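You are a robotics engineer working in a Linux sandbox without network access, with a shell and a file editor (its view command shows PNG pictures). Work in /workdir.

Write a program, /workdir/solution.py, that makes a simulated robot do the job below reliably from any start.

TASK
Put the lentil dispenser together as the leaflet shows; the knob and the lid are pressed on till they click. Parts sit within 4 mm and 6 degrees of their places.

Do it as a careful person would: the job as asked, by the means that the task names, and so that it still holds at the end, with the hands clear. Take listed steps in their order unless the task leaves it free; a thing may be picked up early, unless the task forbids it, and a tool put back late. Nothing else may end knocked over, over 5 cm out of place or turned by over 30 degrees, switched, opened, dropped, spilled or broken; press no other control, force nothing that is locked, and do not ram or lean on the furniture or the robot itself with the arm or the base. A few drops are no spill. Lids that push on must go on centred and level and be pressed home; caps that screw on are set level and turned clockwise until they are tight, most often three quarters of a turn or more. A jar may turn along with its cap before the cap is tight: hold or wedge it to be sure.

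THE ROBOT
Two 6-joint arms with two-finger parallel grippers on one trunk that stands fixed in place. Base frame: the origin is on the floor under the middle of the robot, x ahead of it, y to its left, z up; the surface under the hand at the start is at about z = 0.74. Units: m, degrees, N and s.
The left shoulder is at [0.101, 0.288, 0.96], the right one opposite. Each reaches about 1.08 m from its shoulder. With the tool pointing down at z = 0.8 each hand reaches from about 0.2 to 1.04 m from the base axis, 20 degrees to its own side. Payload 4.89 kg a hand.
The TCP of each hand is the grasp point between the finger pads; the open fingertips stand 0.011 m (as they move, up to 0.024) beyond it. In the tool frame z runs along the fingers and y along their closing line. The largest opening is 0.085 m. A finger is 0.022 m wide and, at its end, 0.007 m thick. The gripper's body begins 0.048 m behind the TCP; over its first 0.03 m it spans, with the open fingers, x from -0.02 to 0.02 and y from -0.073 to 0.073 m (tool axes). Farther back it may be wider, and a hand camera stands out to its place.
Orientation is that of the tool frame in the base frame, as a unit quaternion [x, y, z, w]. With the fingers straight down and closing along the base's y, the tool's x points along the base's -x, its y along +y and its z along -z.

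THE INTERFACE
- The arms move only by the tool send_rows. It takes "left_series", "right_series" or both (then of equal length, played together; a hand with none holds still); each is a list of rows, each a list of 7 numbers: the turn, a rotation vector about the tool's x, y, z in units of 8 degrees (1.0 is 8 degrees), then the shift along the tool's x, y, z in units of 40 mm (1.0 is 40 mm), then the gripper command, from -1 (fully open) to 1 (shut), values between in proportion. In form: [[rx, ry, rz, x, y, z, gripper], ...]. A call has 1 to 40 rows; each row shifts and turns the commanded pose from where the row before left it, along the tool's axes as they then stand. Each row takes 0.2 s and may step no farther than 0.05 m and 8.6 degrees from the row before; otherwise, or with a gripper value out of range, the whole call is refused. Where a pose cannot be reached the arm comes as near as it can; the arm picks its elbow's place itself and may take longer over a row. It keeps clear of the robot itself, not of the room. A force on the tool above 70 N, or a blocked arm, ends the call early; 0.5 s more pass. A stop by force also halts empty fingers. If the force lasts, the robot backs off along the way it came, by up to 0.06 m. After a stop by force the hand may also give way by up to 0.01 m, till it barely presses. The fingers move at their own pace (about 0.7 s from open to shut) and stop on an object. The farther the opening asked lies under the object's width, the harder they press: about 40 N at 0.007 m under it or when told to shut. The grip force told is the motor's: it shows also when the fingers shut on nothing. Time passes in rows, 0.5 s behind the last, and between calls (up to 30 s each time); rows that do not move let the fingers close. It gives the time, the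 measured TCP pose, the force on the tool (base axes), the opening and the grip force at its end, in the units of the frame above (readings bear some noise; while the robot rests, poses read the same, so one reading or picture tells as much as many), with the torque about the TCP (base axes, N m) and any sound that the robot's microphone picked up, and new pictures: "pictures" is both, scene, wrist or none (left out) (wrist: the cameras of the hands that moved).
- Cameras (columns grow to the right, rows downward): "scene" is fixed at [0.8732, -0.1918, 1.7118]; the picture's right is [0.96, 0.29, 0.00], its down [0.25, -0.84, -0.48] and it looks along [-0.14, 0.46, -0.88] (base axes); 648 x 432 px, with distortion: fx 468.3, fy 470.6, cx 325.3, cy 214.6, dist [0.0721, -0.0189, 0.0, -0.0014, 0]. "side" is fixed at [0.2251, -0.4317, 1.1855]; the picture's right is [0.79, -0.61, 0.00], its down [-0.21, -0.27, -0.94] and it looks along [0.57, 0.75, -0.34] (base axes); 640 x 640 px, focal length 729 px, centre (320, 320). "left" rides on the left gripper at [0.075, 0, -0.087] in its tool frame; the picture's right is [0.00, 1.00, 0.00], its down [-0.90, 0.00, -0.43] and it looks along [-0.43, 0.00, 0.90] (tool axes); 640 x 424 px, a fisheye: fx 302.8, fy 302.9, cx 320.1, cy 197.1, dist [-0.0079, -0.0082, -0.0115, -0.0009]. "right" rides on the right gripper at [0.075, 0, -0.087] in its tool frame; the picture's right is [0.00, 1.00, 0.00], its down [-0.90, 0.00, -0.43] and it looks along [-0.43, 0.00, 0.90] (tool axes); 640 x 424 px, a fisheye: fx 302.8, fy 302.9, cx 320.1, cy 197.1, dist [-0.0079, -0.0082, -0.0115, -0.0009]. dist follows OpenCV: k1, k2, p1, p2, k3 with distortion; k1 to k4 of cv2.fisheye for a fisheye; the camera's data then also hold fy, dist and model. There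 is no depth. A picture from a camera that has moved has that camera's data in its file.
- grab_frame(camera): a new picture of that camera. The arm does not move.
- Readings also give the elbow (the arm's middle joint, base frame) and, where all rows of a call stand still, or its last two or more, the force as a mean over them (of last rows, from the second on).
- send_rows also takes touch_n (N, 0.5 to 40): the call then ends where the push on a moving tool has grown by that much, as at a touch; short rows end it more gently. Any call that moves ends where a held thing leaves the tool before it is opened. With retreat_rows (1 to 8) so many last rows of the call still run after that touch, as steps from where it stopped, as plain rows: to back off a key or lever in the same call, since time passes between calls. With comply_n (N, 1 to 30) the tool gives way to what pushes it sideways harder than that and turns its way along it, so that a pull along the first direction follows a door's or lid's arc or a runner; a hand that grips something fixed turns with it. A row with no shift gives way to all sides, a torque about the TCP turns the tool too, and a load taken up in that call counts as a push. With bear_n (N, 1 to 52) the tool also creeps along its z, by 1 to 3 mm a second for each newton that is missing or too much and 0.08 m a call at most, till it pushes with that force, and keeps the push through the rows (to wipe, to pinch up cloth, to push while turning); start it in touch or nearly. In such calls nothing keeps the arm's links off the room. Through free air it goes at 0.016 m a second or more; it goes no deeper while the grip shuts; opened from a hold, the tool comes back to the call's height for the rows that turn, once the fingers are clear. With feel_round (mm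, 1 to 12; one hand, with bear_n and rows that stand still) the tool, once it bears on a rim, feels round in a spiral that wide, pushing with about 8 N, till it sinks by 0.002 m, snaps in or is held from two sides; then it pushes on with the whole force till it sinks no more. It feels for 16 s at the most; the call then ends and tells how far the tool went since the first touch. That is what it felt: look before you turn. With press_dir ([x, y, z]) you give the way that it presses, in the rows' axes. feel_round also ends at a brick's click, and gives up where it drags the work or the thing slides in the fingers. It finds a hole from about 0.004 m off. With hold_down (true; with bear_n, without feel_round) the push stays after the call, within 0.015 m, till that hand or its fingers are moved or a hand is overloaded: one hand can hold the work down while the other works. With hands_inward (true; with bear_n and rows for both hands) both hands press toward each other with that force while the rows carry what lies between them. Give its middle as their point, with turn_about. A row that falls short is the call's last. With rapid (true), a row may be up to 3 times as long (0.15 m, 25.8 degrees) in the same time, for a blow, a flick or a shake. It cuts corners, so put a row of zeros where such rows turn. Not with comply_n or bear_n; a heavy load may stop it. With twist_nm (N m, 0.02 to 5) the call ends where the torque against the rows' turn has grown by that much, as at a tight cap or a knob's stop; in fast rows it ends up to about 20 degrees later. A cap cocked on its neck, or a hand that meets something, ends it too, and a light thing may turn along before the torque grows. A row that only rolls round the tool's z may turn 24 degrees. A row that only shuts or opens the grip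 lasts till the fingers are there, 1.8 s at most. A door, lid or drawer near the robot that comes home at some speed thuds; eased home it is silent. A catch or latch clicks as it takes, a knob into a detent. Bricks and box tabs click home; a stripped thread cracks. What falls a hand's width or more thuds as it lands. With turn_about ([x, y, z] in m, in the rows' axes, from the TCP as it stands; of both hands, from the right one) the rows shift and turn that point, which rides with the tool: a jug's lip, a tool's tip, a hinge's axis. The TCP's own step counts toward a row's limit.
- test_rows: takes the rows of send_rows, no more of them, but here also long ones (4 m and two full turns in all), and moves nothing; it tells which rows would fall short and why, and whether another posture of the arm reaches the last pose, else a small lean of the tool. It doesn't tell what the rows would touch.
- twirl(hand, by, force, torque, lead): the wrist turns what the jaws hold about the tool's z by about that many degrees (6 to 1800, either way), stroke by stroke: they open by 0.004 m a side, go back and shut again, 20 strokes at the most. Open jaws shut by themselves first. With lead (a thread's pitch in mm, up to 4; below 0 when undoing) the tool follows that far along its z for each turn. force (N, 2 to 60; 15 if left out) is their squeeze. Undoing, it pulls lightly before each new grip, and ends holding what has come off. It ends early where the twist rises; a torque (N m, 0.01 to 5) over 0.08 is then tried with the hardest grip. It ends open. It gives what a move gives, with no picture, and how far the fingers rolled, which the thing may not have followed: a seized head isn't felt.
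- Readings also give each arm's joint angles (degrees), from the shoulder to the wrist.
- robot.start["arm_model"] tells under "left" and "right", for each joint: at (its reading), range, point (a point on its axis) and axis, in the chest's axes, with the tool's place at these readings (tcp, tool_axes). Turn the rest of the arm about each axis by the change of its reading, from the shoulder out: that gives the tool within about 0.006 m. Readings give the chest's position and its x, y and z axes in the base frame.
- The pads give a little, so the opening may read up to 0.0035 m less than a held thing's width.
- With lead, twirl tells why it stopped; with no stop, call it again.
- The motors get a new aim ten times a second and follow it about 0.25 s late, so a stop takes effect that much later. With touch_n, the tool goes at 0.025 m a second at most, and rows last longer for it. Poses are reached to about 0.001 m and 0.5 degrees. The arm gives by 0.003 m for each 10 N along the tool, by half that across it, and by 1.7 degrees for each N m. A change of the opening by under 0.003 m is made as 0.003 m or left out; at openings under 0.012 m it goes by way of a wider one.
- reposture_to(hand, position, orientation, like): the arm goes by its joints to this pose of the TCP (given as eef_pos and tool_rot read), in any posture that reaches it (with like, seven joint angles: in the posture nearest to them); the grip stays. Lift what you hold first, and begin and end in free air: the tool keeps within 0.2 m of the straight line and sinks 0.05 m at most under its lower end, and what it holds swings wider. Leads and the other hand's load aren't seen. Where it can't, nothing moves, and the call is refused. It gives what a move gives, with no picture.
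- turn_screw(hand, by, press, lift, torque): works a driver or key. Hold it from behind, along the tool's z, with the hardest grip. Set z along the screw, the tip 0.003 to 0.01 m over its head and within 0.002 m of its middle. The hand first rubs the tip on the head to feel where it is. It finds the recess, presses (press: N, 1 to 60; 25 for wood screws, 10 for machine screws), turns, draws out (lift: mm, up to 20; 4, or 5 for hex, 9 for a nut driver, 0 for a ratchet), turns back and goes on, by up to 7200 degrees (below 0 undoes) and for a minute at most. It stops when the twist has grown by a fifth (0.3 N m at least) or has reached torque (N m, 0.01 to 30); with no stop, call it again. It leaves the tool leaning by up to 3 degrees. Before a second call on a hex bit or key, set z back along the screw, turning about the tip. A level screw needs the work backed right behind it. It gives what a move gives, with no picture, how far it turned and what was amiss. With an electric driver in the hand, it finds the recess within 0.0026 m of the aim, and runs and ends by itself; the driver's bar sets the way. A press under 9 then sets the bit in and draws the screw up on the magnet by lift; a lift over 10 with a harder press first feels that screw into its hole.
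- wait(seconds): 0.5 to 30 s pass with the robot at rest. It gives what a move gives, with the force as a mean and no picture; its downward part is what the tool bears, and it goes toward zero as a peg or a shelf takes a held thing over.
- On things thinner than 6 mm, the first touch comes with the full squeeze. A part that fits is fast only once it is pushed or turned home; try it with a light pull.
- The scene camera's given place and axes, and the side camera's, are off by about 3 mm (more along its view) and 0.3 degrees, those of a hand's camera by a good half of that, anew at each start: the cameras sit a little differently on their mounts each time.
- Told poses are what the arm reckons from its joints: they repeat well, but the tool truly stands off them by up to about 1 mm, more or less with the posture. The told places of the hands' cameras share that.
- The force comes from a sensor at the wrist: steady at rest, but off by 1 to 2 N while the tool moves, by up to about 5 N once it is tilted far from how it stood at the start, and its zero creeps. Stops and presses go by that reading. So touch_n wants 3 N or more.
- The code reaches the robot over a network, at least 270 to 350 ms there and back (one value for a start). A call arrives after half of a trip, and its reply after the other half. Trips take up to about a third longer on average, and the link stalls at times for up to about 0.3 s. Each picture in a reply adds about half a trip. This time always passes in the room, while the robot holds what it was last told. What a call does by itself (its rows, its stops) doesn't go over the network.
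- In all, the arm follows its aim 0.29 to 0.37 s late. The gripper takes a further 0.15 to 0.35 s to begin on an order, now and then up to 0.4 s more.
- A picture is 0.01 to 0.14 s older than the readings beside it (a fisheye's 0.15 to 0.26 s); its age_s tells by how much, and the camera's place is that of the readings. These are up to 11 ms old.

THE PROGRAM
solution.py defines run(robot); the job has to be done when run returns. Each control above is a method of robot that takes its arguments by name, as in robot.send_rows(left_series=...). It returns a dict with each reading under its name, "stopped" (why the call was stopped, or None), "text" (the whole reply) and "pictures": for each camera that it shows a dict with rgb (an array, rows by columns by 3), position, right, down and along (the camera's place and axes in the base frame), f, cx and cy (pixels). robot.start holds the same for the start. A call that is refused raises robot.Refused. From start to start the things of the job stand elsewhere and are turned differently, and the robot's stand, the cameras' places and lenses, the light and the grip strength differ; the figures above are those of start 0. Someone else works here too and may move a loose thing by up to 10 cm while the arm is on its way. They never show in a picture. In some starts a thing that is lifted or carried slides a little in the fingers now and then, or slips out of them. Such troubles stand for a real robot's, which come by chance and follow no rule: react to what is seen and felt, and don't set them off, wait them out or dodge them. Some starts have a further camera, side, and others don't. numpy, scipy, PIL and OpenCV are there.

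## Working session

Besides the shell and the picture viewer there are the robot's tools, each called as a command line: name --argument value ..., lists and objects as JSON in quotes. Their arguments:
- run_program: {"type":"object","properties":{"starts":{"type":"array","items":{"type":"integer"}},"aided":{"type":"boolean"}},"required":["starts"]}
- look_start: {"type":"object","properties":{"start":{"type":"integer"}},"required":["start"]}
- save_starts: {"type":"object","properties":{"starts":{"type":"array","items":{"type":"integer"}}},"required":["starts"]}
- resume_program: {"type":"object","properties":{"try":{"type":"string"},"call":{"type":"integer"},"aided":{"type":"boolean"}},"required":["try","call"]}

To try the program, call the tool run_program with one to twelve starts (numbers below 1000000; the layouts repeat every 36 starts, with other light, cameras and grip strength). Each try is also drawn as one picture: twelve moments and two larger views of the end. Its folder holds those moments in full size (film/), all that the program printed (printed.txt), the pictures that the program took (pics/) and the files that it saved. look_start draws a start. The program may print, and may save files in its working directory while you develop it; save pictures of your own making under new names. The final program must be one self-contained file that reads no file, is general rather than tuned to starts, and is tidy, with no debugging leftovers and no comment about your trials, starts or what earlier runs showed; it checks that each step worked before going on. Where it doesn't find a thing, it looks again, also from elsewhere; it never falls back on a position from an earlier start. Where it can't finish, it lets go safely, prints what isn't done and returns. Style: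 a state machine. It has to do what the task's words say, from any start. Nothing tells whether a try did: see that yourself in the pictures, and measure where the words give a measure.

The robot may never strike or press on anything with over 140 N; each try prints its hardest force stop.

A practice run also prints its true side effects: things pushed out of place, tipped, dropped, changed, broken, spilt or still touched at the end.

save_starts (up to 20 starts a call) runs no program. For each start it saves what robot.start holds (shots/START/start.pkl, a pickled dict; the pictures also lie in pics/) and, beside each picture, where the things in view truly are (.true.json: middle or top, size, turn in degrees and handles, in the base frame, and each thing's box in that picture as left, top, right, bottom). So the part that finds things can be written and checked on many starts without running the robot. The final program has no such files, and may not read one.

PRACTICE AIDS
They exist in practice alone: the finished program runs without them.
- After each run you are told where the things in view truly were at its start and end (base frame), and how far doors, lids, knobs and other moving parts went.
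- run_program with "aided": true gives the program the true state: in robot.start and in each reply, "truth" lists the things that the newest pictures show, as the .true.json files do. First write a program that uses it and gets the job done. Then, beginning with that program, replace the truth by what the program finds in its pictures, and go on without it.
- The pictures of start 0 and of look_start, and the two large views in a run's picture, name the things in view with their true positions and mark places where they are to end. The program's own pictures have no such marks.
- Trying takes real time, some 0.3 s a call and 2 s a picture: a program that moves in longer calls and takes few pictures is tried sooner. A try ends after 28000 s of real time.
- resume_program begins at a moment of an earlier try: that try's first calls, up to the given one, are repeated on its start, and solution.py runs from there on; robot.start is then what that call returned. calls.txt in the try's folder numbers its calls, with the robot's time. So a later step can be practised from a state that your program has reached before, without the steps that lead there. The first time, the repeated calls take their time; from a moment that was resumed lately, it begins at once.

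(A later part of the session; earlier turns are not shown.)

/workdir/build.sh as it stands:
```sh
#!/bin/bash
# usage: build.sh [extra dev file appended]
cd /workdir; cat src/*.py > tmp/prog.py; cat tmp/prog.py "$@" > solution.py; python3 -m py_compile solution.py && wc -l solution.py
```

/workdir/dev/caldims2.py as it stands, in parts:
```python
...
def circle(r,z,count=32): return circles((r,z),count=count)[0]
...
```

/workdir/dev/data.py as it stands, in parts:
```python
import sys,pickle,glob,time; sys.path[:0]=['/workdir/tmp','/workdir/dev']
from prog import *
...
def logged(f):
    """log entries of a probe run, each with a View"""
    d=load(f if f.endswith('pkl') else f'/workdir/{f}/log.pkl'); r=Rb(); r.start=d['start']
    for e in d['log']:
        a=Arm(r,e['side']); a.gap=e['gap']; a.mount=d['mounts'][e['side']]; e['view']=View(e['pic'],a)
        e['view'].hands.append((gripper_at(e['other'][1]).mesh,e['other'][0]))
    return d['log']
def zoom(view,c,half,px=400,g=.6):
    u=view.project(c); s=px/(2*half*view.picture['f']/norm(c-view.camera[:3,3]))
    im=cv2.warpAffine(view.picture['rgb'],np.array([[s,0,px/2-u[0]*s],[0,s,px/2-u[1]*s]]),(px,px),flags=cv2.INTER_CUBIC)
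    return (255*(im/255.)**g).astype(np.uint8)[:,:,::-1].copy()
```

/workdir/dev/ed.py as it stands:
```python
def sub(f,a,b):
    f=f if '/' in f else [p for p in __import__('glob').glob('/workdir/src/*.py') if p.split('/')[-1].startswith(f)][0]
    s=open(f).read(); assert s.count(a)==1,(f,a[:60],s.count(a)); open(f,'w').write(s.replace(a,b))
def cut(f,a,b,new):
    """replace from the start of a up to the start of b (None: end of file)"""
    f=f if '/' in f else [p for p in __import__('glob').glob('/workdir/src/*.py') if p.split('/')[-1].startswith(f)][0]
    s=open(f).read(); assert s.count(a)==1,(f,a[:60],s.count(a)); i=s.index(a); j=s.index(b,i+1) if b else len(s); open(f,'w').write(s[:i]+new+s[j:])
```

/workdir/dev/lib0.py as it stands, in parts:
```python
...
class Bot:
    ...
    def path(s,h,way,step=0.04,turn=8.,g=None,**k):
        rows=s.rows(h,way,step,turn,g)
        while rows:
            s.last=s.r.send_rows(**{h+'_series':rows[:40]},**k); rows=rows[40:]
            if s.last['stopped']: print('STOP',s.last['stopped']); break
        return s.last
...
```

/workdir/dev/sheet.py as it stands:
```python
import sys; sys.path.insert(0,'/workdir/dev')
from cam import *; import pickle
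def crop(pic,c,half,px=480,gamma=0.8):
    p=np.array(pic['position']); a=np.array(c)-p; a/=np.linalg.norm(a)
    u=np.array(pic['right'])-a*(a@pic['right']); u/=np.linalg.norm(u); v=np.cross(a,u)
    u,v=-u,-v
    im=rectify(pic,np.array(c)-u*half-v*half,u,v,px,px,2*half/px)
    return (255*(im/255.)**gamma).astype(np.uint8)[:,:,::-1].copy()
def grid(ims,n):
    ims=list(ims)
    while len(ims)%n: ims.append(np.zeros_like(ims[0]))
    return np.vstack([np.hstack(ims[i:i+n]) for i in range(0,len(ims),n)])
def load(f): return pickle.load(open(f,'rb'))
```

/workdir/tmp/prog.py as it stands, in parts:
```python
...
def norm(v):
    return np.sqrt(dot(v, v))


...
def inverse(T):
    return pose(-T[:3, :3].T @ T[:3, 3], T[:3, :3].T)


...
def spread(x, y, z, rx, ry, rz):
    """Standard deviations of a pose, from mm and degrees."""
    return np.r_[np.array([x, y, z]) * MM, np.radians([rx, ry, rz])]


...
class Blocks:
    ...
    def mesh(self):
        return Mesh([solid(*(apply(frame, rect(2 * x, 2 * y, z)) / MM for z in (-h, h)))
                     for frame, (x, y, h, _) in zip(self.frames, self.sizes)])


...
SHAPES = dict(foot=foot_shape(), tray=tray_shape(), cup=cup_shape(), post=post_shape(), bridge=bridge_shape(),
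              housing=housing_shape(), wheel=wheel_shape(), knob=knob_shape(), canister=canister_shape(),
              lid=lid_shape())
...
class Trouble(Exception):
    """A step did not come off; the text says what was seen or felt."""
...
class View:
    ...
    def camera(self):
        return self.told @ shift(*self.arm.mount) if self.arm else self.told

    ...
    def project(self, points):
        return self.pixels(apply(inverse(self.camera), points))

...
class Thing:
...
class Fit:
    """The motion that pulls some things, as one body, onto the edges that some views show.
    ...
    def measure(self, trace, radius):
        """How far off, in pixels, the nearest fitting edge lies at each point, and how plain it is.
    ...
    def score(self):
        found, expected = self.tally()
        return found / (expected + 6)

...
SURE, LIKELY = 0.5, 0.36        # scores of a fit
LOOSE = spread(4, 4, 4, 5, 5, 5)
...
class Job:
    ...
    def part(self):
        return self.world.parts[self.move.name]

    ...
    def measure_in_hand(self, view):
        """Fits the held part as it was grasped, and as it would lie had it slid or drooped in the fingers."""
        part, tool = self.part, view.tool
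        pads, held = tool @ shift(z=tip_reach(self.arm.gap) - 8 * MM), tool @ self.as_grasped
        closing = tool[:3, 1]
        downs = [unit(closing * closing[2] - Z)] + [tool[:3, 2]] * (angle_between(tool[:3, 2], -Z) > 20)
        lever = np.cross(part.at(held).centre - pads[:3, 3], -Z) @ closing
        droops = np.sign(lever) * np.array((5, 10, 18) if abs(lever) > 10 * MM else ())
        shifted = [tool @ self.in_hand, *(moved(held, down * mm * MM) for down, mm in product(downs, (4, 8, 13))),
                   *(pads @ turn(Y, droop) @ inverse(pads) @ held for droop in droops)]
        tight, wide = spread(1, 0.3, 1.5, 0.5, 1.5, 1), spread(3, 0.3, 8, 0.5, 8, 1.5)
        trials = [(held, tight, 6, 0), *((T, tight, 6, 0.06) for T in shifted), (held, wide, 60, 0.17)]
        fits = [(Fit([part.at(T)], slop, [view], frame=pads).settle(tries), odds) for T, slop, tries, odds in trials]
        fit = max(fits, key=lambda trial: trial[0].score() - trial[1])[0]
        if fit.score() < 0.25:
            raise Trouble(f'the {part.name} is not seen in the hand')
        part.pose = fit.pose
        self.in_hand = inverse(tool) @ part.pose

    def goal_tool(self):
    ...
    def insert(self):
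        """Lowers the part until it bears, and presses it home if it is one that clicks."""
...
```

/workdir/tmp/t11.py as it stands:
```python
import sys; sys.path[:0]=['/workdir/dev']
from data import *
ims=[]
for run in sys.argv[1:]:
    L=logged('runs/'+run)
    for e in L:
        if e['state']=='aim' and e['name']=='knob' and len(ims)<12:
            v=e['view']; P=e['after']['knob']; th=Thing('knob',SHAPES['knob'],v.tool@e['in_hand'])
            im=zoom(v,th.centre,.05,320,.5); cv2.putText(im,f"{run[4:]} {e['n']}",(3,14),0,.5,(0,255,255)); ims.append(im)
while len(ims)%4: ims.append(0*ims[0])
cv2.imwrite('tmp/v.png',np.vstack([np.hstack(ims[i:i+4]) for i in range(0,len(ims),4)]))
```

View /workdir/tmp/v.png

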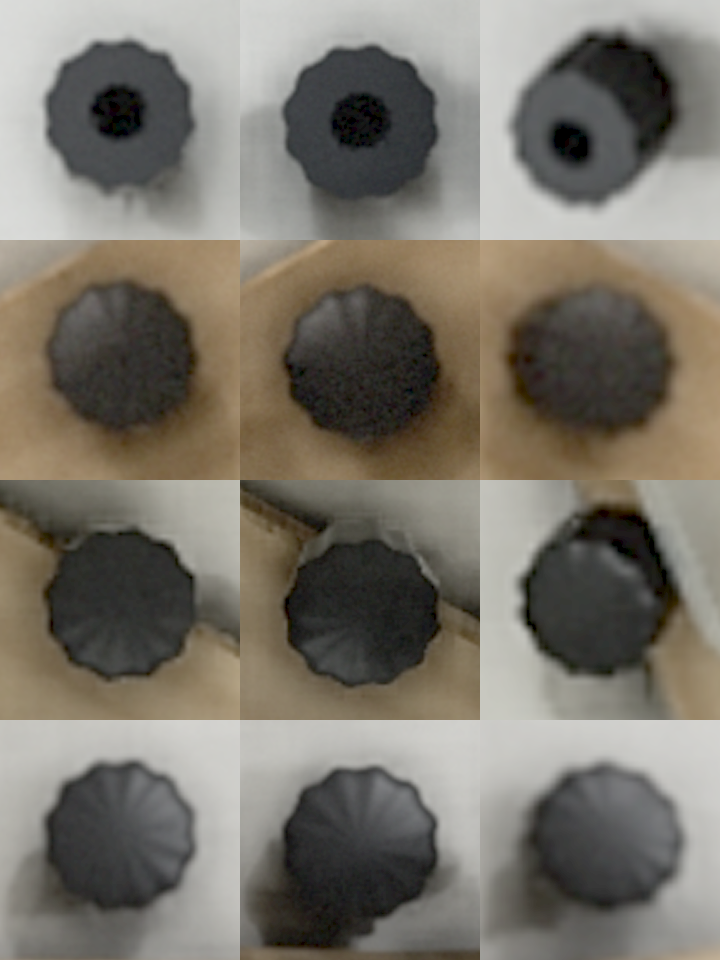

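```bash
cd /workdir; sed -i "s/ P=e\['after'\]\['knob'\];//" tmp/t11.py; python3 tmp/t11.py 028_start26 028_start17 028_start15 026_start0 025_start1
```

```text
(no output)
```

View /workdir/tmp/v.png

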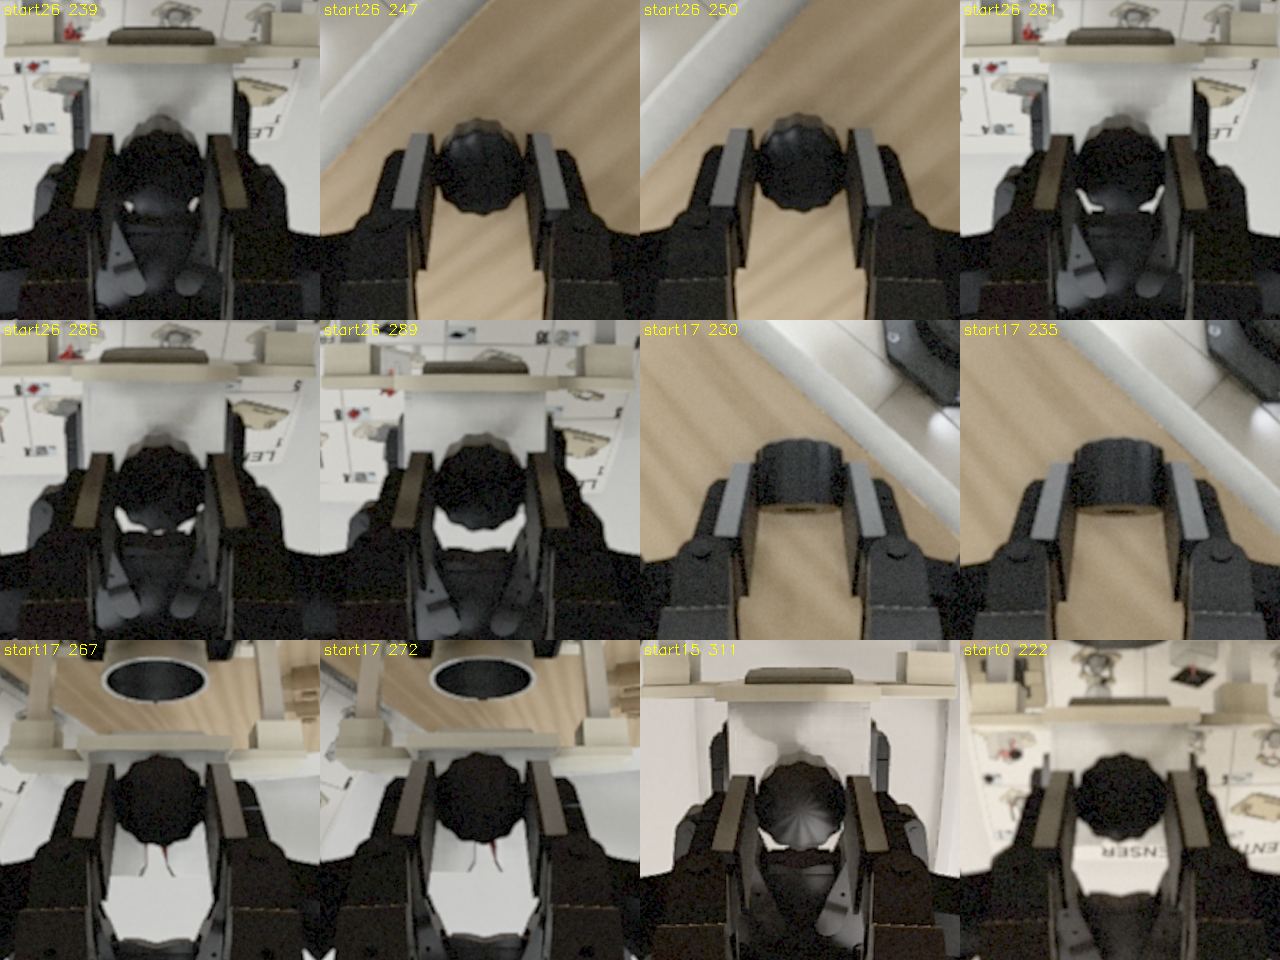

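```bash
cd /workdir; python3 - <<'E'
import sys; sys.path.insert(0,'dev')
from ed import *
sub('g','''        tight, wide = spread(1, 0.3, 1.5, 0.5, 1.5, 1), spread(3, 0.3, 8, 0.5, 8, 1.5)
''','''        tilt = 0.2 if part.name == 'knob' else 1.5      # the knob is seen end on, where its tilt hardly shows
        tight, wide = spread(1, 0.3, 1.5, 0.5, tilt, 1), spread(3, 0.3, 8, 0.5, 5 * tilt, 1.5)
''')
sub('g','''        if fit.score() < 0.25:
            raise Trouble(f'the {part.name} is not seen in the hand')
        part.pose = fit.pose
        self.in_hand = inverse(tool) @ part.pose
''','''        if fit.score() > LIKELY:
            self.in_hand = inverse(tool) @ fit.pose
        part.pose = tool @ self.in_hand
''')
E
./build.sh dev/probe.py
```

```text
2262 solution.py
```

run_program --starts '[80,107,93,100,92,76]' --aided true

```text
start 80: the program ran to its end; ended at 1092 s after 585 calls; force stops 0; side effects: none; picture: runs/029_start80/film.png
truly, at the start (base frame, m): dispenser foot middle [0.874, 0.32, 0.772], turned -90.0 degrees; spill tray middle [0.939, 0.48, 0.762], turned -90.0 degrees; catch cup middle [0.836, 0.669, 0.777], turned 157.0 degrees; post middle [0.799, 0.455, 0.798], turned -90.0 degrees; post middle [0.799, 0.515, 0.798], turned -90.0 degrees; bridge middle [0.976, 0.702, 0.759], turned -90.0 degrees; wheel housing middle [0.75, 0.302, 0.787], turned -92.0 degrees; paddle wheel middle [0.813, 0.185, 0.775], turned -90.0 degrees; canister middle [0.851, 0.088, 0.794], turned -59.0 degrees; turning knob middle [0.893, -0.031, 0.766], turned -77.0 degrees; canister lid middle [0.808, -0.059, 0.769], turned 0.0 degrees
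truly, at the end (base frame, m): dispenser foot middle [0.814, 0.299, 0.772], turned -80.0 degrees; spill tray middle [0.815, 0.299, 0.776], turned 99.0 degrees; catch cup middle [0.815, 0.299, 0.795], turned 122.0 degrees; post middle [0.805, 0.356, 0.812], turned -80.0 degrees; post middle [0.824, 0.241, 0.812], turned -80.0 degrees; bridge middle [0.815, 0.298, 0.85], turned -80.0 degrees; wheel housing middle [0.814, 0.297, 0.879], turned -80.0 degrees; paddle wheel middle [0.806, 0.296, 0.887], turned -81.0 degrees; canister middle [0.814, 0.297, 0.94], turned -80.0 degrees; turning knob middle [0.77, 0.29, 0.887], turned 101.0 degrees; canister lid middle [0.813, 0.297, 0.986], turned -80.0 degrees; door lever middle [0.589, 0.972, 1.021], turned to -0.0 degrees (shut 0.0, open 40.0); door middle [0.3, 0.972, 0.999], turned to 0.0 degrees (shut 0.0, open 100.0)
truly, parts that move: door lever turns from 0 (shut) to 40 (open) degrees: -0 at the start, -0 to -0 on the way, -0 at the end; door turns from 0 (shut) to 100 (open) degrees: 0 at the start, 0 to 0 on the way, 0 at the end
grasp: the knob is not between the fingers
check: the dispenser is not seen as it stood
the canister stopped 4.1 mm short
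the canister stopped 4.7 mm short
the canister stopped 11.0 mm short
the canister stopped 5.0 mm short
the canister stopped 5.2 mm short
the canister stopped 5.0 mm short
the canister stopped 10.7 mm short
the canister stopped 6.5 mm short
the canister stopped 11.0 mm short
The dispenser is put together.
real s 1700 rows/pics [1455.  107.] cpu 122 setbacks {'knob': 1, 'canister': 1, 'lean': 1}

start 107: the program ran to its end; ended at 113 s after 48 calls; force stops 0; side effects: none; picture: runs/029_start107/film.png
truly, at the start (base frame, m): dispenser foot middle [0.822, 0.327, 0.772], turned 94.0 degrees; spill tray middle [0.959, 0.388, 0.762], turned -174.0 degrees; catch cup middle [0.768, 0.596, 0.777], turned -27.0 degrees; post middle [0.798, 0.466, 0.798], turned -90.0 degrees; post middle [0.798, 0.526, 0.798], turned -90.0 degrees; bridge middle [0.997, 0.694, 0.752], turned 138.0 degrees; wheel housing middle [0.91, 0.207, 0.787], turned -179.0 degrees; paddle wheel middle [0.813, 0.196, 0.775], turned -90.0 degrees; canister middle [0.765, -0.029, 0.794], turned 109.0 degrees; turning knob middle [0.781, 0.105, 0.766], turned 30.0 degrees; canister lid middle [0.939, -0.031, 0.769], turned 140.0 degrees
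truly, at the end (base frame, m): dispenser foot middle [0.823, 0.328, 0.772], turned 113.0 degrees; spill tray middle [0.959, 0.388, 0.762], turned -174.0 degrees; catch cup middle [0.768, 0.596, 0.777], turned -27.0 degrees; post middle [0.798, 0.466, 0.798], turned -90.0 degrees; post middle [0.798, 0.526, 0.798], turned -90.0 degrees; bridge middle [0.997, 0.694, 0.752], turned 138.0 degrees; wheel housing middle [0.91, 0.207, 0.787], turned -179.0 degrees; paddle wheel middle [0.813, 0.196, 0.775], turned -90.0 degrees; canister middle [0.765, -0.029, 0.794], turned 109.0 degrees; turning knob middle [0.781, 0.105, 0.766], turned 30.0 degrees; canister lid middle [0.939, -0.031, 0.769], turned 140.0 degrees; door lever middle [0.589, 0.972, 1.021], turned to -0.0 degrees (shut 0.0, open 40.0); door middle [0.3, 0.972, 0.999], turned to 0.0 degrees (shut 0.0, open 100.0)
truly, parts that move: door lever turns from 0 (shut) to 40 (open) degrees: -0 at the start, -0 to -0 on the way, -0 at the end; door turns from 0 (shut) to 100 (open) degrees: 0 at the start, 0 to 0 on the way, 0 at the end
choose: there is no way to bring the tray to its place
Not done: the tray, the cup, the first post, the second post, the bridge, the housing, the wheel, the knob, the canister, the lid.
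real s 156 rows/pics [102.  17.] cpu 23 setbacks {'search': 1}

start 93: the program ran to its end; ended at 690 s after 349 calls; force stops 0; side effects: none; picture: runs/029_start93/film.png
truly, at the start (base frame, m): dispenser foot middle [0.774, 0.409, 0.772], turned -90.0 degrees; spill tray middle [0.838, 0.569, 0.762], turned -90.0 degrees; catch cup middle [0.684, 0.686, 0.777], turned -36.0 degrees; post middle [0.698, 0.543, 0.798], turned -90.0 degrees; post middle [0.698, 0.603, 0.798], turned -90.0 degrees; bridge middle [0.803, 0.751, 0.759], turned 86.0 degrees; wheel housing middle [0.821, 0.279, 0.787], turned 138.0 degrees; paddle wheel middle [0.714, 0.273, 0.775], turned -90.0 degrees; canister middle [0.866, 0.126, 0.794], turned 85.0 degrees; turning knob middle [0.663, 0.116, 0.766], turned 14.0 degrees; canister lid middle [0.697, 0.039, 0.769], turned 87.0 degrees; checked napkin middle [0.82, -0.092, 0.761], its own corners [[0.827, -0.047, 0.741], [0.717, -0.07, 0.742], [0.845, -0.1, 0.78], [0.909, -0.146, 0.741]], 27% lying open
truly, at the end (base frame, m): dispenser foot middle [0.754, 0.408, 0.772], turned -50.0 degrees; spill tray middle [0.754, 0.408, 0.776], turned 130.0 degrees; catch cup middle [0.754, 0.408, 0.795], turned -57.0 degrees; post middle [0.791, 0.363, 0.812], turned -50.0 degrees; post middle [0.716, 0.452, 0.812], turned -50.0 degrees; bridge middle [0.754, 0.408, 0.85], turned -50.0 degrees; wheel housing middle [0.753, 0.409, 0.879], turned 130.0 degrees; paddle wheel middle [0.748, 0.404, 0.887], turned -50.0 degrees; canister middle [0.752, 0.409, 0.94], turned 130.0 degrees; turning knob middle [0.72, 0.38, 0.887], turned 131.0 degrees; canister lid middle [0.752, 0.409, 0.986], turned 40.0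 degrees
truly, parts that move: door lever turns from 0 (shut) to 40 (open) degrees: -0 at the start, -0 to -0 on the way, -0 at the end
the canister stopped 3.7 mm short
The dispenser is put together.
real s 989 rows/pics [838.  74.] cpu 63 setbacks {}

start 100: the program ran to its end; ended at 646 s after 333 calls; force stops 0; side effects: none; picture: runs/029_start100/film.png
truly, at the start (base frame, m): dispenser foot middle [0.871, 0.383, 0.772], turned -104.0 degrees; spill tray middle [0.889, 0.53, 0.762], turned -90.0 degrees; catch cup middle [0.762, 0.723, 0.777], turned -120.0 degrees; post middle [0.749, 0.505, 0.798], turned -90.0 degrees; post middle [0.749, 0.565, 0.798], turned -90.0 degrees; bridge middle [0.909, 0.696, 0.766], turned 158.0 degrees; wheel housing middle [0.868, 0.22, 0.787], turned 120.0 degrees; paddle wheel middle [0.763, 0.235, 0.775], turned -90.0 degrees; canister middle [0.712, 0.137, 0.794], turned 156.0 degrees; turning knob middle [0.931, 0.05, 0.766], turned 108.0 degrees; canister lid middle [0.834, 0.007, 0.769], turned -24.0 degrees
truly, at the end (base frame, m): dispenser foot middle [0.83, 0.343, 0.772], turned -55.0 degrees; spill tray middle [0.83, 0.343, 0.776], turned 125.0 degrees; catch cup middle [0.83, 0.343, 0.795], turned -145.0 degrees; post middle [0.796, 0.39, 0.812], turned -55.0 degrees; post middle [0.864, 0.295, 0.812], turned -55.0 degrees; bridge middle [0.83, 0.343, 0.85], turned 125.0 degrees; wheel housing middle [0.83, 0.344, 0.879], turned 125.0 degrees; paddle wheel middle [0.826, 0.34, 0.887], turned -54.0 degrees; canister middle [0.829, 0.344, 0.94], turned -145.0 degrees; turning knob middle [0.796, 0.32, 0.887], turned -54.0 degrees; canister lid middle [0.829, 0.344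, 0.986], turned -55.0 degrees; door lever middle [0.539, 1.022, 1.021], turned to -0.0 degrees (shut 0.0, open 40.0)
truly, parts that move: door lever turns from 0 (shut) to 40 (open) degrees: -0 at the start, -0 to -0 on the way, -0 at the end
The dispenser is put together.
real s 919 rows/pics [789.  65.] cpu 55 setbacks {}

start 92: the program ran to its end; ended at 646 s after 341 calls; force stops 0; side effects: none; picture: runs/029_start92/film.png
truly, at the start (base frame, m): dispenser foot middle [0.815, 0.307, 0.772], turned 12.0 degrees; spill tray middle [0.793, 0.471, 0.762], turned 84.0 degrees; catch cup middle [0.695, 0.675, 0.777], turned 135.0 degrees; post middle [0.699, 0.455, 0.798], turned -90.0 degrees; post middle [0.699, 0.515, 0.798], turned -90.0 degrees; bridge middle [0.801, 0.62, 0.766], turned 68.0 degrees; wheel housing middle [0.849, 0.185, 0.787], turned -90.0 degrees; paddle wheel middle [0.713, 0.185, 0.775], turned -90.0 degrees; canister middle [0.827, 0.068, 0.794], turned 6.0 degrees; turning knob middle [0.729, -0.094, 0.75], turned -17.0 degrees; canister lid middle [0.675, 0.074, 0.769], turned -17.0 degrees; door lever middle [0.489, 0.972, 1.021], turned to -0.0 degrees (shut 0.0, open 40.0); checked napkin middle [0.82, -0.192, 0.761], its own corners [[0.827, -0.147, 0.741], [0.717, -0.17, 0.742], [0.845, -0.2, 0.78], [0.909, -0.246, 0.741]], 27% lying open
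truly, at the end (base frame, m): dispenser foot middle [0.815, 0.306, 0.772], turned 172.0 degrees; spill tray middle [0.814, 0.305, 0.776], turned -7.0 degrees; catch cup middle [0.814, 0.305, 0.795], turned 108.0 degrees; post middle [0.757, 0.314, 0.812], turned -98.0 degrees; post middle [0.872, 0.297, 0.812], turned -98.0 degrees; bridge middle [0.814, 0.306, 0.85], turned -8.0 degrees; wheel housing middle [0.814, 0.306, 0.879], turned -8.0 degrees; paddle wheel middle [0.814, 0.301, 0.887], turned -7.0 degrees; canister middle [0.814, 0.306, 0.94], turned -8.0 degrees; turning knob middle [0.81, 0.265, 0.887], turned -8.0 degrees; canister lid middle [0.814, 0.306, 0.986], turned -7.0 degrees; door lever middle [0.489, 0.972, 1.021], turned to -0.0 degrees (shut 0.0, open 40.0); checked napkin middle [0.82, -0.192, 0.761], its own corners [[0.827, -0.147, 0.741], [0.717, -0.17, 0.742], [0.845, -0.2, 0.78], [0.909, -0.246, 0.741]], 27% lying open
truly, parts that move: door lever turns from 0 (shut) to 40 (open) degrees: -0 at the start, -0 to -0 on the way, -0 at the end
The dispenser is put together.
real s 857 rows/pics [723.  67.] cpu 54 setbacks {}

start 76: the program ran to its end; ended at 694 s after 367 calls; force stops 0; side effects: none; picture: runs/029_start76/film.png
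truly, at the start (base frame, m): dispenser foot middle [0.781, 0.34, 0.772], turned 5.0 degrees; spill tray middle [0.889, 0.48, 0.762], turned -90.0 degrees; catch cup middle [0.989, 0.584, 0.77], turned 7.0 degrees; post middle [0.749, 0.455, 0.798], turned -90.0 degrees; post middle [0.749, 0.515, 0.798], turned -90.0 degrees; bridge middle [0.819, 0.676, 0.759], turned 89.0 degrees; wheel housing middle [0.861, 0.165, 0.787], turned -15.0 degrees; paddle wheel middle [0.763, 0.185, 0.775], turned -90.0 degrees; canister middle [0.876, -0.013, 0.794], turned -137.0 degrees; turning knob middle [0.764, 0.075, 0.766], turned 75.0 degrees; canister lid middle [0.75, -0.015, 0.769], turned 61.0 degrees; dispenser board middle [0.824, 0.32, 0.758], turned -90.0 degrees; checked napkin middle [0.87, -0.192, 0.761], its own corners [[0.877, -0.146, 0.741], [0.767, -0.17, 0.742], [0.895, -0.199, 0.78], [0.959, -0.246, 0.741]], 27% lying open
truly, at the end (base frame, m): dispenser foot middle [0.762, 0.32, 0.772], turned 5.0 degrees; spill tray middle [0.761, 0.321, 0.776], turned 5.0 degrees; catch cup middle [0.763, 0.321, 0.795], turned -6.0 degrees; post middle [0.704, 0.315, 0.812], turned -85.0 degrees; post middle [0.82, 0.326, 0.812], turned -85.0 degrees; bridge middle [0.762, 0.321, 0.85], turned 5.0 degrees; wheel housing middle [0.762, 0.321, 0.879], turned -175.0 degrees; paddle wheel middle [0.763, 0.315, 0.887], turned 5.0 degrees; canister middle [0.762, 0.322, 0.94], turned -85.0 degrees; turning knob middle [0.766, 0.279, 0.887], turned -175.0 degrees; canister lid middle [0.762, 0.322, 0.986], turned 95.0 degrees; door lever middle [0.539, 0.972, 1.021], turned to -0.0 degrees (shut 0.0, open 40.0)
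truly, parts that move: door lever turns from 0 (shut) to 40 (open) degrees: -0 at the start, -0 to -0 on the way, -0 at the end
grasp: the hand met something on its way to the tray
The dispenser is put together.
real s 976 rows/pics [841.  68.] cpu 57 setbacks {'tray': 1}
```

```bash
cd /workdir; cat runs/029_start107/trace.txt | cut -c1-300;  grep -v "in its place" runs/029_start80/trace.txt | sed -n '/choose knob/,$p' | cut -c1-300; grep -A4 -B2 "met something" runs/029_start76/trace.txt | cut -c1-700; grep -B3 -A3 "stopped" runs/029_start93/trace.txt | cut -c1-300
```

```text
[20 t41] survey missing [] doubt ['second post'] 0.55 cpu14
[24 t62] confirm missing [] doubt [] 0.48
[24 t62] choose foot left final=True lean 0/0 open 46 c0.0 cpu7
[26 t73] approach 73 foot[ 0.6  0.6 -0.4] y94 t0
[33 t86] grasp 70 foot[ 0.8  0.5 -0.5] y94 t0 gap22.1 w13.3
[35 t88] aim 65 65 65 42 29 66 foot[0.  1.1 0.4] y113 t1 slip[ 0.2 -0.   0.6 -0.5  0.7  0.5]
     press 1.6:1/1 0.0:3/0 -0.7:8/2 -0.8:15/3 -0.8:18/1 -0.8:3/1 lat [-0.1 -0.  -0.8]
[47 t107] check 74 foot[ 0.3  0.5 -0.4] y113 t0 tw[ 0.2  0.6 -0.4  0.   0.  -0.3]
choose: there is no way to bring the tray to its place
Not done: the tray, the cup, the first post, the second post, the bridge, the housing, the wheel, the knob, the canister, the lid.
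real s 156 rows/pics [102.  17.] cpu 23 setbacks {'search': 1}
[245 t448] choose knob right final=True lean 15/75 open 52 c1.4
[248 t458] approach 64 knob[-1.1  1.5 -0.4] y-77 t0
grasp: the knob is not between the fingers
[251 t463] grasp 1  gap51.1 w3.1
[261 t481] search missing [] doubt [] 0.69
[261 t481] choose knob right final=False lean 30/30 open 52 c3.7
[263 t488] approach 65 knob[-2.6  0.4 -0.7] y-76 t0
[273 t504] grasp 79 knob[-2.8  0.6 -0.7] y-76 t0 gap28.3 w0.5
[278 t513] aim 41 41 24 14 18 26 18 12 60 46 61 29 14 17 30 24 10 60 knob[ 3.3  3.6 -2.5] y-76 t1 hous[1.1 0.1 0.1] y-80 t0 slip[-5.2  0.   5.2 -0.   0.2  0.1]
     press -2.8:3/1 -2.8:7/1 -2.8:4/1 lat [ 0.6  0.2 -2.8]
[289 t530] check 55 knob[-0.5  1.6 -0.2] y-76 t0 hous[1.1 0.1 0.1] y-80 t0 tw[-3.9 -0.4 -0.2  0.  -0.   0. ]
[289 t530] choose knob right final=True lean 15/75 open 52 c1.3
[291 t536] approach 65 knob[-1.3  1.6 -0.2] y-76 t0
[301 t552] grasp 56 knob[-1.3  1.9 -0.3] y-76 t0 gap28.3 w1.4
[309 t569] hold_housing 33 knob[ -0.3   1.9 -30.3] y-76 t0
[313 t579] aim 47 64 56 53 58 53 41 45 5 5 1 30 6 10 50 64 58 55 59 53 knob[-1.3  1.9 -0.5] y-77 t90 hous[-1.   2.2 -0.1] y-80 t0 slip[-0.8  0.  -0.5 -0.  -0.  -0. ] cpu5
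   call 336 ['heard: snap'] None
     press 11.5:1/0h0.0 10.9:2/1h0.4 10.2:5/1h1.2 11.1:10/2h0.5 11.4:14/2h0.2 10.8:18/2h0.4 11.4:22/1h-0.7 10.8:25/1h-0.8 10.1:27/2h-0.6 10.0:30/2h-0.8 9.7:33/1h-1.0 5.0:26/8h-5.5 2.2:21/4h-3.4 1.3:22/3h-2.8 0.2:24/3h-1.7 -0.1:26/3h-1.7 -0.6:28/3h-1.0 -1.6:29/3h-2.0 -5.4:23/2h-3.8! -6.2:25/3h-3.8! -
[345 t630] check 34 50 41 42 29 47 66 37 knob[3.9 0.3 1.9] y110 t94 hous[0.2 0.  1. ] y-80 t4 tw[-1.4  0.2 -0.1  0.  -0.  -0.4] sway[-3.5 3.3] true br-3t4
[345 t630] choose canister left final=True lean 0/3 open 85 c0.0
[347 t636] approach 84 cani[ 1.2 -0.2 -0.1] y-59 t0
[357 t652] grasp 72 cani[ 0.8 -0.1  0.3] y-59 t0 gap75.9 w1.6
[364 t666] aim 33 44 38 28 39 66 52 52 45 37 20 50 44 32 45 41 35 26 35 66 cani[0.6 0.3 0.9] y-81 t6 hous[-2.5 -0.7 -0.1] y-80 t5 slip[ 0.4 -0.  -0.9  0.2  0.1  0.1] sway[-6.2 6.6] true br-4t5 cpu5
     press 1.3:2/0 1.2:4/0 1.0:8/0 1.4:1/0 lat [ 0.2 -0.3  1.4]
check: the dispenser is not seen as it stood
[376 t686] check 35 33 34 33 31 31 cani[7.1 0.8 1.9] y-81 t11 hous[ 2.5  0.3 -0.1] y-80 t11 tw[ 0.5 -0.   0.1 -0.  -0.   0.5] sway[-6.2 6.6] true br-6t11
[382 t702] inspect 42 31 36 46 31 29 44 52 cani[7.1 0.8 1.9] y-81 t11 sway[-5.8 11.5] true br-6t11 cpu8
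[382 t702] choose canister left final=True lean 8/4 open 85 c0.2
[384 t714] approach 74 cani[3.  0.8 0.7] y-81 t11
[391 t727] grasp 76 cani[1.3 0.6 1.9] y-81 t11 gap76.3 w1.5
[397 t735] aim 34 42 31 35 36 58 72 77 71 67 43 76 39 32 33 36 28 32 31 57 cani[1.4 0.8 2.5] y-81 t16 hous[-0.8 -1.5 -0.5] y-81 t10 slip[ 0.6  0.2  0.2 -0.8  0.1 -0.4] sway[-7.2 13.0] true br-5t10
     press 5.5:2/0 5.0:5/1 4.5:10/1 4.2:14/2 4.1:16/1 4.7:2/1 lat [2.1 0.3 5.3]
the canister stopped 4.1 mm short
[410 t755] aim 72 77 71 62 43 75 44 31 35 40 28 33 40 58 cani[ 1.8 -0.1  2.8] y-81 t16 hous[-0.5 -2.2 -0.8] y-81 t10 slip[ 0.  -0.  -0.1  0.1 -0.   0. ] sway[-7.0 13.2] true br-5t10
     press 6.1:2/1 6.0:5/1 5.4:10/2 5.2:14/2 4.7:18/2 5.3:2/1 lat [ 1.2 -0.4  5.7]
the canister stopped 4.7 mm short
[420 t770] aim 72 76 69 52 44 75 42 31 30 34 27 30 40 46 cani[2.  0.5 2.6] y-81 t16 hous[-0.4 -1.4 -1.5] y-80 t10 slip[-0.1  0.   0.1  0.  -0.  -0. ] sway[-7.4 13.3] true br-5t10
     press 12.5:1/0 11.6:6/1 11.0:9/1 11.3:4/0 lat [-2.2 -1.9 11. ]
the canister stopped 11.0 mm short
[436 t794] aim 31 35 29 31 37 54 75 79 73 53 45 78 42 30 31 35 27 32 36 57 cani[1.4 0.2 1.4] y-80 t16 hous[-0.4 -1.1 -1.7] y-80 t10 slip[-0.1  0.   0.3 -0.   0.  -0.1] sway[-6.9 13.6] true br-5t10 cpu4
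     press 6.5:2/1 6.2:5/1 5.7:10/2 5.0:13/2 5.0:18/2 5.7:3/1 lat [ 1.6 -0.5  6.2]
the canister stopped 5.0 mm short
[446 t810] aim 73 77 70 50 46 76 46 30 33 35 28 28 41 55 cani[2.2 0.3 2. ] y-80 t16 hous[ 0.  -1.3 -1.8] y-80 t10 slip[ 0.1 -0.  -0.2  0.1  0.   0.1] sway[-7.2 13.9] true br-5t10
     press 6.3:3/1 6.1:5/1 5.5:11/1 5.3:14/2 5.2:17/2 5.8:2/0 lat [0.5 0.5 6.2]
the canister stopped 5.2 mm short
[459 t830] aim 73 78 76 70 41 77 42 26 30 31 25 29 37 56 cani[1.7 0.5 1.7] y-81 t17 hous[-0.3 -1.5 -1.5] y-80 t10 slip[-0.   0.   0.1 -0.1 -0.   0. ] sway[-6.8 13.8] true br-5t10
     press 6.8:2/0 6.4:6/1 5.9:10/2 5.6:14/2 5.0:17/2 5.6:3/1 lat [ 0.4 -0.1  5.9]
the canister stopped 5.0 mm short
[471 t849] aim 29 34 30 31 36 54 72 76 68 49 45 74 40 27 27 29 25 29 38 53 cani[ 1.7 -0.2  2.1] y-80 t17 hous[-0.7 -1.9 -1.2] y-80 t10 slip[ 0.  -0.  -0.1  0.1  0.  -0. ] sway[-6.0 14.0] true br-5t10
     press 13.0:1/0 11.8:5/0 10.7:9/1 11.4:4/1 lat [-3.1 -2.  10.9]
the canister stopped 10.7 mm short
[483 t868] aim 28 32 22 29 41 49 73 76 69 65 45 74 40 26 30 29 25 29 37 53 cani[1.3 0.4 1.7] y-80 t17 hous[-0.4 -2.  -1.9] y-80 t10 slip[-0.  -0.   0.   0.   0.   0.1] sway[-6.0 14.2] true br-5t10 cpu4
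     press 7.2:1/0 6.7:6/1 6.5:9/1 6.7:2/0 lat [-0.   0.1  7. ]
the canister stopped 6.5 mm short
[498 t891] aim 28 35 27 31 36 57 71 77 77 70 38 76 44 29 29 33 28 28 37 58 cani[1.9 0.7 2.3] y-80 t17 hous[ 0.  -2.  -1.6] y-80 t10 slip[-0.1  0.   0.2 -0.1 -0.  -0. ] sway[-6.6 14.3] true br-5t10 cpu4
     press 12.4:1/0 11.7:6/1 11.0:9/1 11.8:3/0 lat [-2.9 -1.3 11.4]
the canister stopped 11.0 mm short
[514 t916] aim 27 35 23 27 37 57 73 77 74 68 46 76 42 26 27 31 23 28 38 57 cani[ 1.6 -0.   2.8] y-79 t17 hous[-0.2 -2.  -1. ] y-80 t10 slip[ 0.1 -0.  -0.3  0.1  0.1  0.1] sway[-6.7 14.2] true br-5t10
     press 5.9:1/0 4.5:6/1 3.7:9/0 2.6:13/1 1.9:16/1 3.0:5/1 lat [-1.2 -0.2  2.8]
[525 t935] check 49 36 40 52 35 32 42 66 76 cani[ 1.5  0.9 -0.2] y-80 t10 hous[ 1.3  0.8 -0.2] y-80 t10 tw[-1.1 -1.3 -0.1 -0.4 -0.2  0. ] sway[-5.7 10.6] true br-5t10 ca-22t10
[525 t935] choose lid left final=True lean 0/10 open 48 c1.1
[527 t941] approach 90 lid[ 1.9  0.  -1.1] y0 t0
[537 t957] grasp 91 lid[ 2.1  0.1 -0.9] y0 t0 gap23.4 w1.2
[539 t963] aim 81 81 73 20 19 81 53 35 44 34 29 45 70 lid[ 1.1 -1.  -0.8] y-81 t11 cani[1.5 0.7 0.2] y-80 t11 slip[ 0.2 -0.1 -0.1  0.2  0.5  0.3] sway[-5.2 11.2] true br-5t11 ca-23t11
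   call 550 ['heard: snap'] None
     press -0.7:3/2 -1.0:9/2 -1.2:13/2 -1.8:18/1 -2.6:21/1! -2.6:24/2! -2.1:2/1! lat [-1.2 -1.4 -2.1]
[560 t1005] stand_up 59 41 31 43 39 54 75 lid[1.3 0.8 1.5] y-80 t1 sway[0.0 0.0] true br3t1 ca0t1 li-1t1
[564 t1016] inspect 24 27 37 24 22 47 50 lid[ 0.2 -0.2  1. ] y-80 t11 sway[-6.9 11.5] true br-5t11 ca-24t11 li-32t11 cpu9
[572 t1046] hold_handle 77 lid[31.8  5.6  2.8] y-80 t11 sway[0.0 0.0] true br-5t11 ca-24t11 li-32t11
[580 t1065] stand_up 68 44 30 44 41 65 78 lid[ 0.5 -0.6 -0.9] y-80 t1 sway[0.0 0.0] true br-0t1 ca-1t1 li0t1
[584 t1076] inspect 47 30 25 31 26 49 51 lid[ 0.3 -0.6  1.3] y-80 t0 sway[-0.7 0.5] true br1t0 ca-0t0 li-1t0 cpu10
The dispenser is put together.
real s 1700 rows/pics [1455.  107.] cpu 122 setbacks {'knob': 1, 'canister': 1, 'lean': 1}
[51 t105] choose tray left final=True lean 0/0 open 85 c1.7
[53 t112] approach 59 tray[3.  0.4 0.2] y-90 t0
grasp: the hand met something on its way to the tray
     left_eef_pos: [0.8923, 0.4796, 0.7783] | left_contact_force: [0.3, -0.4, 1.7] | left_grip_force: 0.4 | left_joint angles: [-13.3, 59.3, 0.0, 54.2, 113.2, 90.1, 76.4] | right_eef_pos: [0.5001, -0.3, 1.0504] | right_contact_force: [-0.3, 0.4, 0.2] | right_grip_force: 0.1 | right_joint angles: [-1.8, -6.0, 0.0, 109.3, 103.0, 90.0, -2.0] | left joints allow a turn about the tool's z of: [250.0, -90.0] | chest position: [-0.0001, -0.0, 0.9599] | stopped in row 9 (left hand): the force on the tool changed by as much as was asked; the commanded pose now lies on the row's line, as far along as the tool got aims [892.3 479.6 778.3] [ 500. -300. 1050.]
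[62 t127] choose tray left final=True lean 0/0 open 85 c1.9
[64 t134] approach 53 tray[1.9 3.6 0.1] y-90 t0
[72 t147] grasp 43 tray[ 1.5  3.9 -0.1] y-90 t0 gap80.9 w0.8
[273 t528] grasp 74 cani[0.2 1.1 0.5] y85 t0 gap76.0 w1.4
[283 t548] aim 51 39 32 43 28 34 64 13 60 16 36 58 60 42 35 43 38 32 31 59 cani[-0.7  0.3  1.5] y130 t12 hous[-2.4 -3.6 -0.4] y130 t4 slip[ 0.6  0.1 14.9 -0.2  1.   0.2] sway[-5.6 10.9] true br-3t4 cpu7
     press 4.9:1/1 4.5:6/1 4.3:10/2 4.0:14/2 3.7:17/3 4.2:3/1 lat [1.  0.1 4.4]
the canister stopped 3.7 mm short
[301 t578] aim 41 31 37 34 28 35 62 11 58 18 30 56 58 44 27 35 32 25 35 57 cani[-0.8  0.5  0.4] y130 t10 hous[-0.4 -1.  -0.1] y130 t10 slip[ 0.2 -0.   0.4  0.1 -0.3 -0.1] sway[-5.7 9.8] true br-5t10 cpu4
     press 0.9:2/1 0.7:5/0 0.9:1/1 lat [-0.8  0.1  0.9]
the canister is in its place
```

```bash
cd /workdir; cat tmp/t5.py; cat > dev/sheet2.py <<'E'
"""sheet2.py RUN:N[:part] ...  -> tmp/v.png: zooms of logged looks with the fitted edges"""
import sys; sys.path[:0]=['/workdir/dev']
from data import *
ims=[]; cache={}
for a in sys.argv[1:]:
    run,n,*name=a.split(':'); L=cache.get(run) or cache.setdefault(run,logged('runs/'+run))
    e=min(L,key=lambda e:abs(e['n']-int(n))); v=e['view']; name=name[0] if name else e['name']
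    P={k:p for k,p in e['poses'].items()}; P.update({k:p for k,p in e.get('after',{}).items() if p is not None})
    things={k:Thing(k,SHAPES[k.split()[-1]],p) for k,p in P.items() if p is not None}
    sel=[things[k] for k in e['seated']] if name=='all' else [things[name]]
    f=Fit(sel,LOOSE,[v],[t for t in things.values() if t not in sel])
    c=np.mean([t.centre for t in sel],0); half=1.25*max(t.shape.mesh.radius for t in sel); px=426
    u=v.project(c); s=px/(2*half*v.picture['f']/norm(c-v.camera[:3,3]))
    im=zoom(v,c,half,px,.6)
    for tr in f.traces:
        off,plain,Pp,_=f.measure(tr,2); uv=(v.project(Pp)-u)*s+px/2
        for q,o,p,t in zip(uv,off,plain,tr.trust):
            if t>0: cv2.circle(im,(int(q[0]*8),int(q[1]*8)),9,(0,255,0) if p*np.exp(-.5*(o/1.1)**4)>.5 else (0,0,255),-1,cv2.LINE_AA,3)
    cv2.putText(im,f"{a[4:]} {e['state']} {f.score():.2f}",(3,14),0,.5,(0,255,255)); ims.append(im)
while len(ims)%3: ims.append(0*ims[0])
cv2.imwrite('/workdir/tmp/v.png',np.vstack([np.hstack(ims[i:i+3]) for i in range(0,len(ims),3)]))
E
python3 dev/sheet2.py 029_start76:53 029_start76:64 029_start80:251 029_start80:345:all 029_start80:376:all 029_start80:420:all
```

```text
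import sys; sys.path[:0]=['/workdir/dev']
from data import *
L=logged('runs/'+sys.argv[1]); ims=[]
for e in L:
    if e['n'] in map(int,sys.argv[2:]):
        print(e['n'],e['state'],e['gap']); im=(255*(e['pic']['rgb']/255.)**.7).astype(np.uint8)[:,:,::-1].copy(); ims.append(cv2.resize(im,None,fx=.75,fy=.75,interpolation=cv2.INTER_AREA))
while len(ims)%3: ims.append(0*ims[0])
cv2.imwrite('tmp/v.png',np.vstack([np.hstack(ims[i:i+3]) for i in range(0,len(ims),3)]))
```

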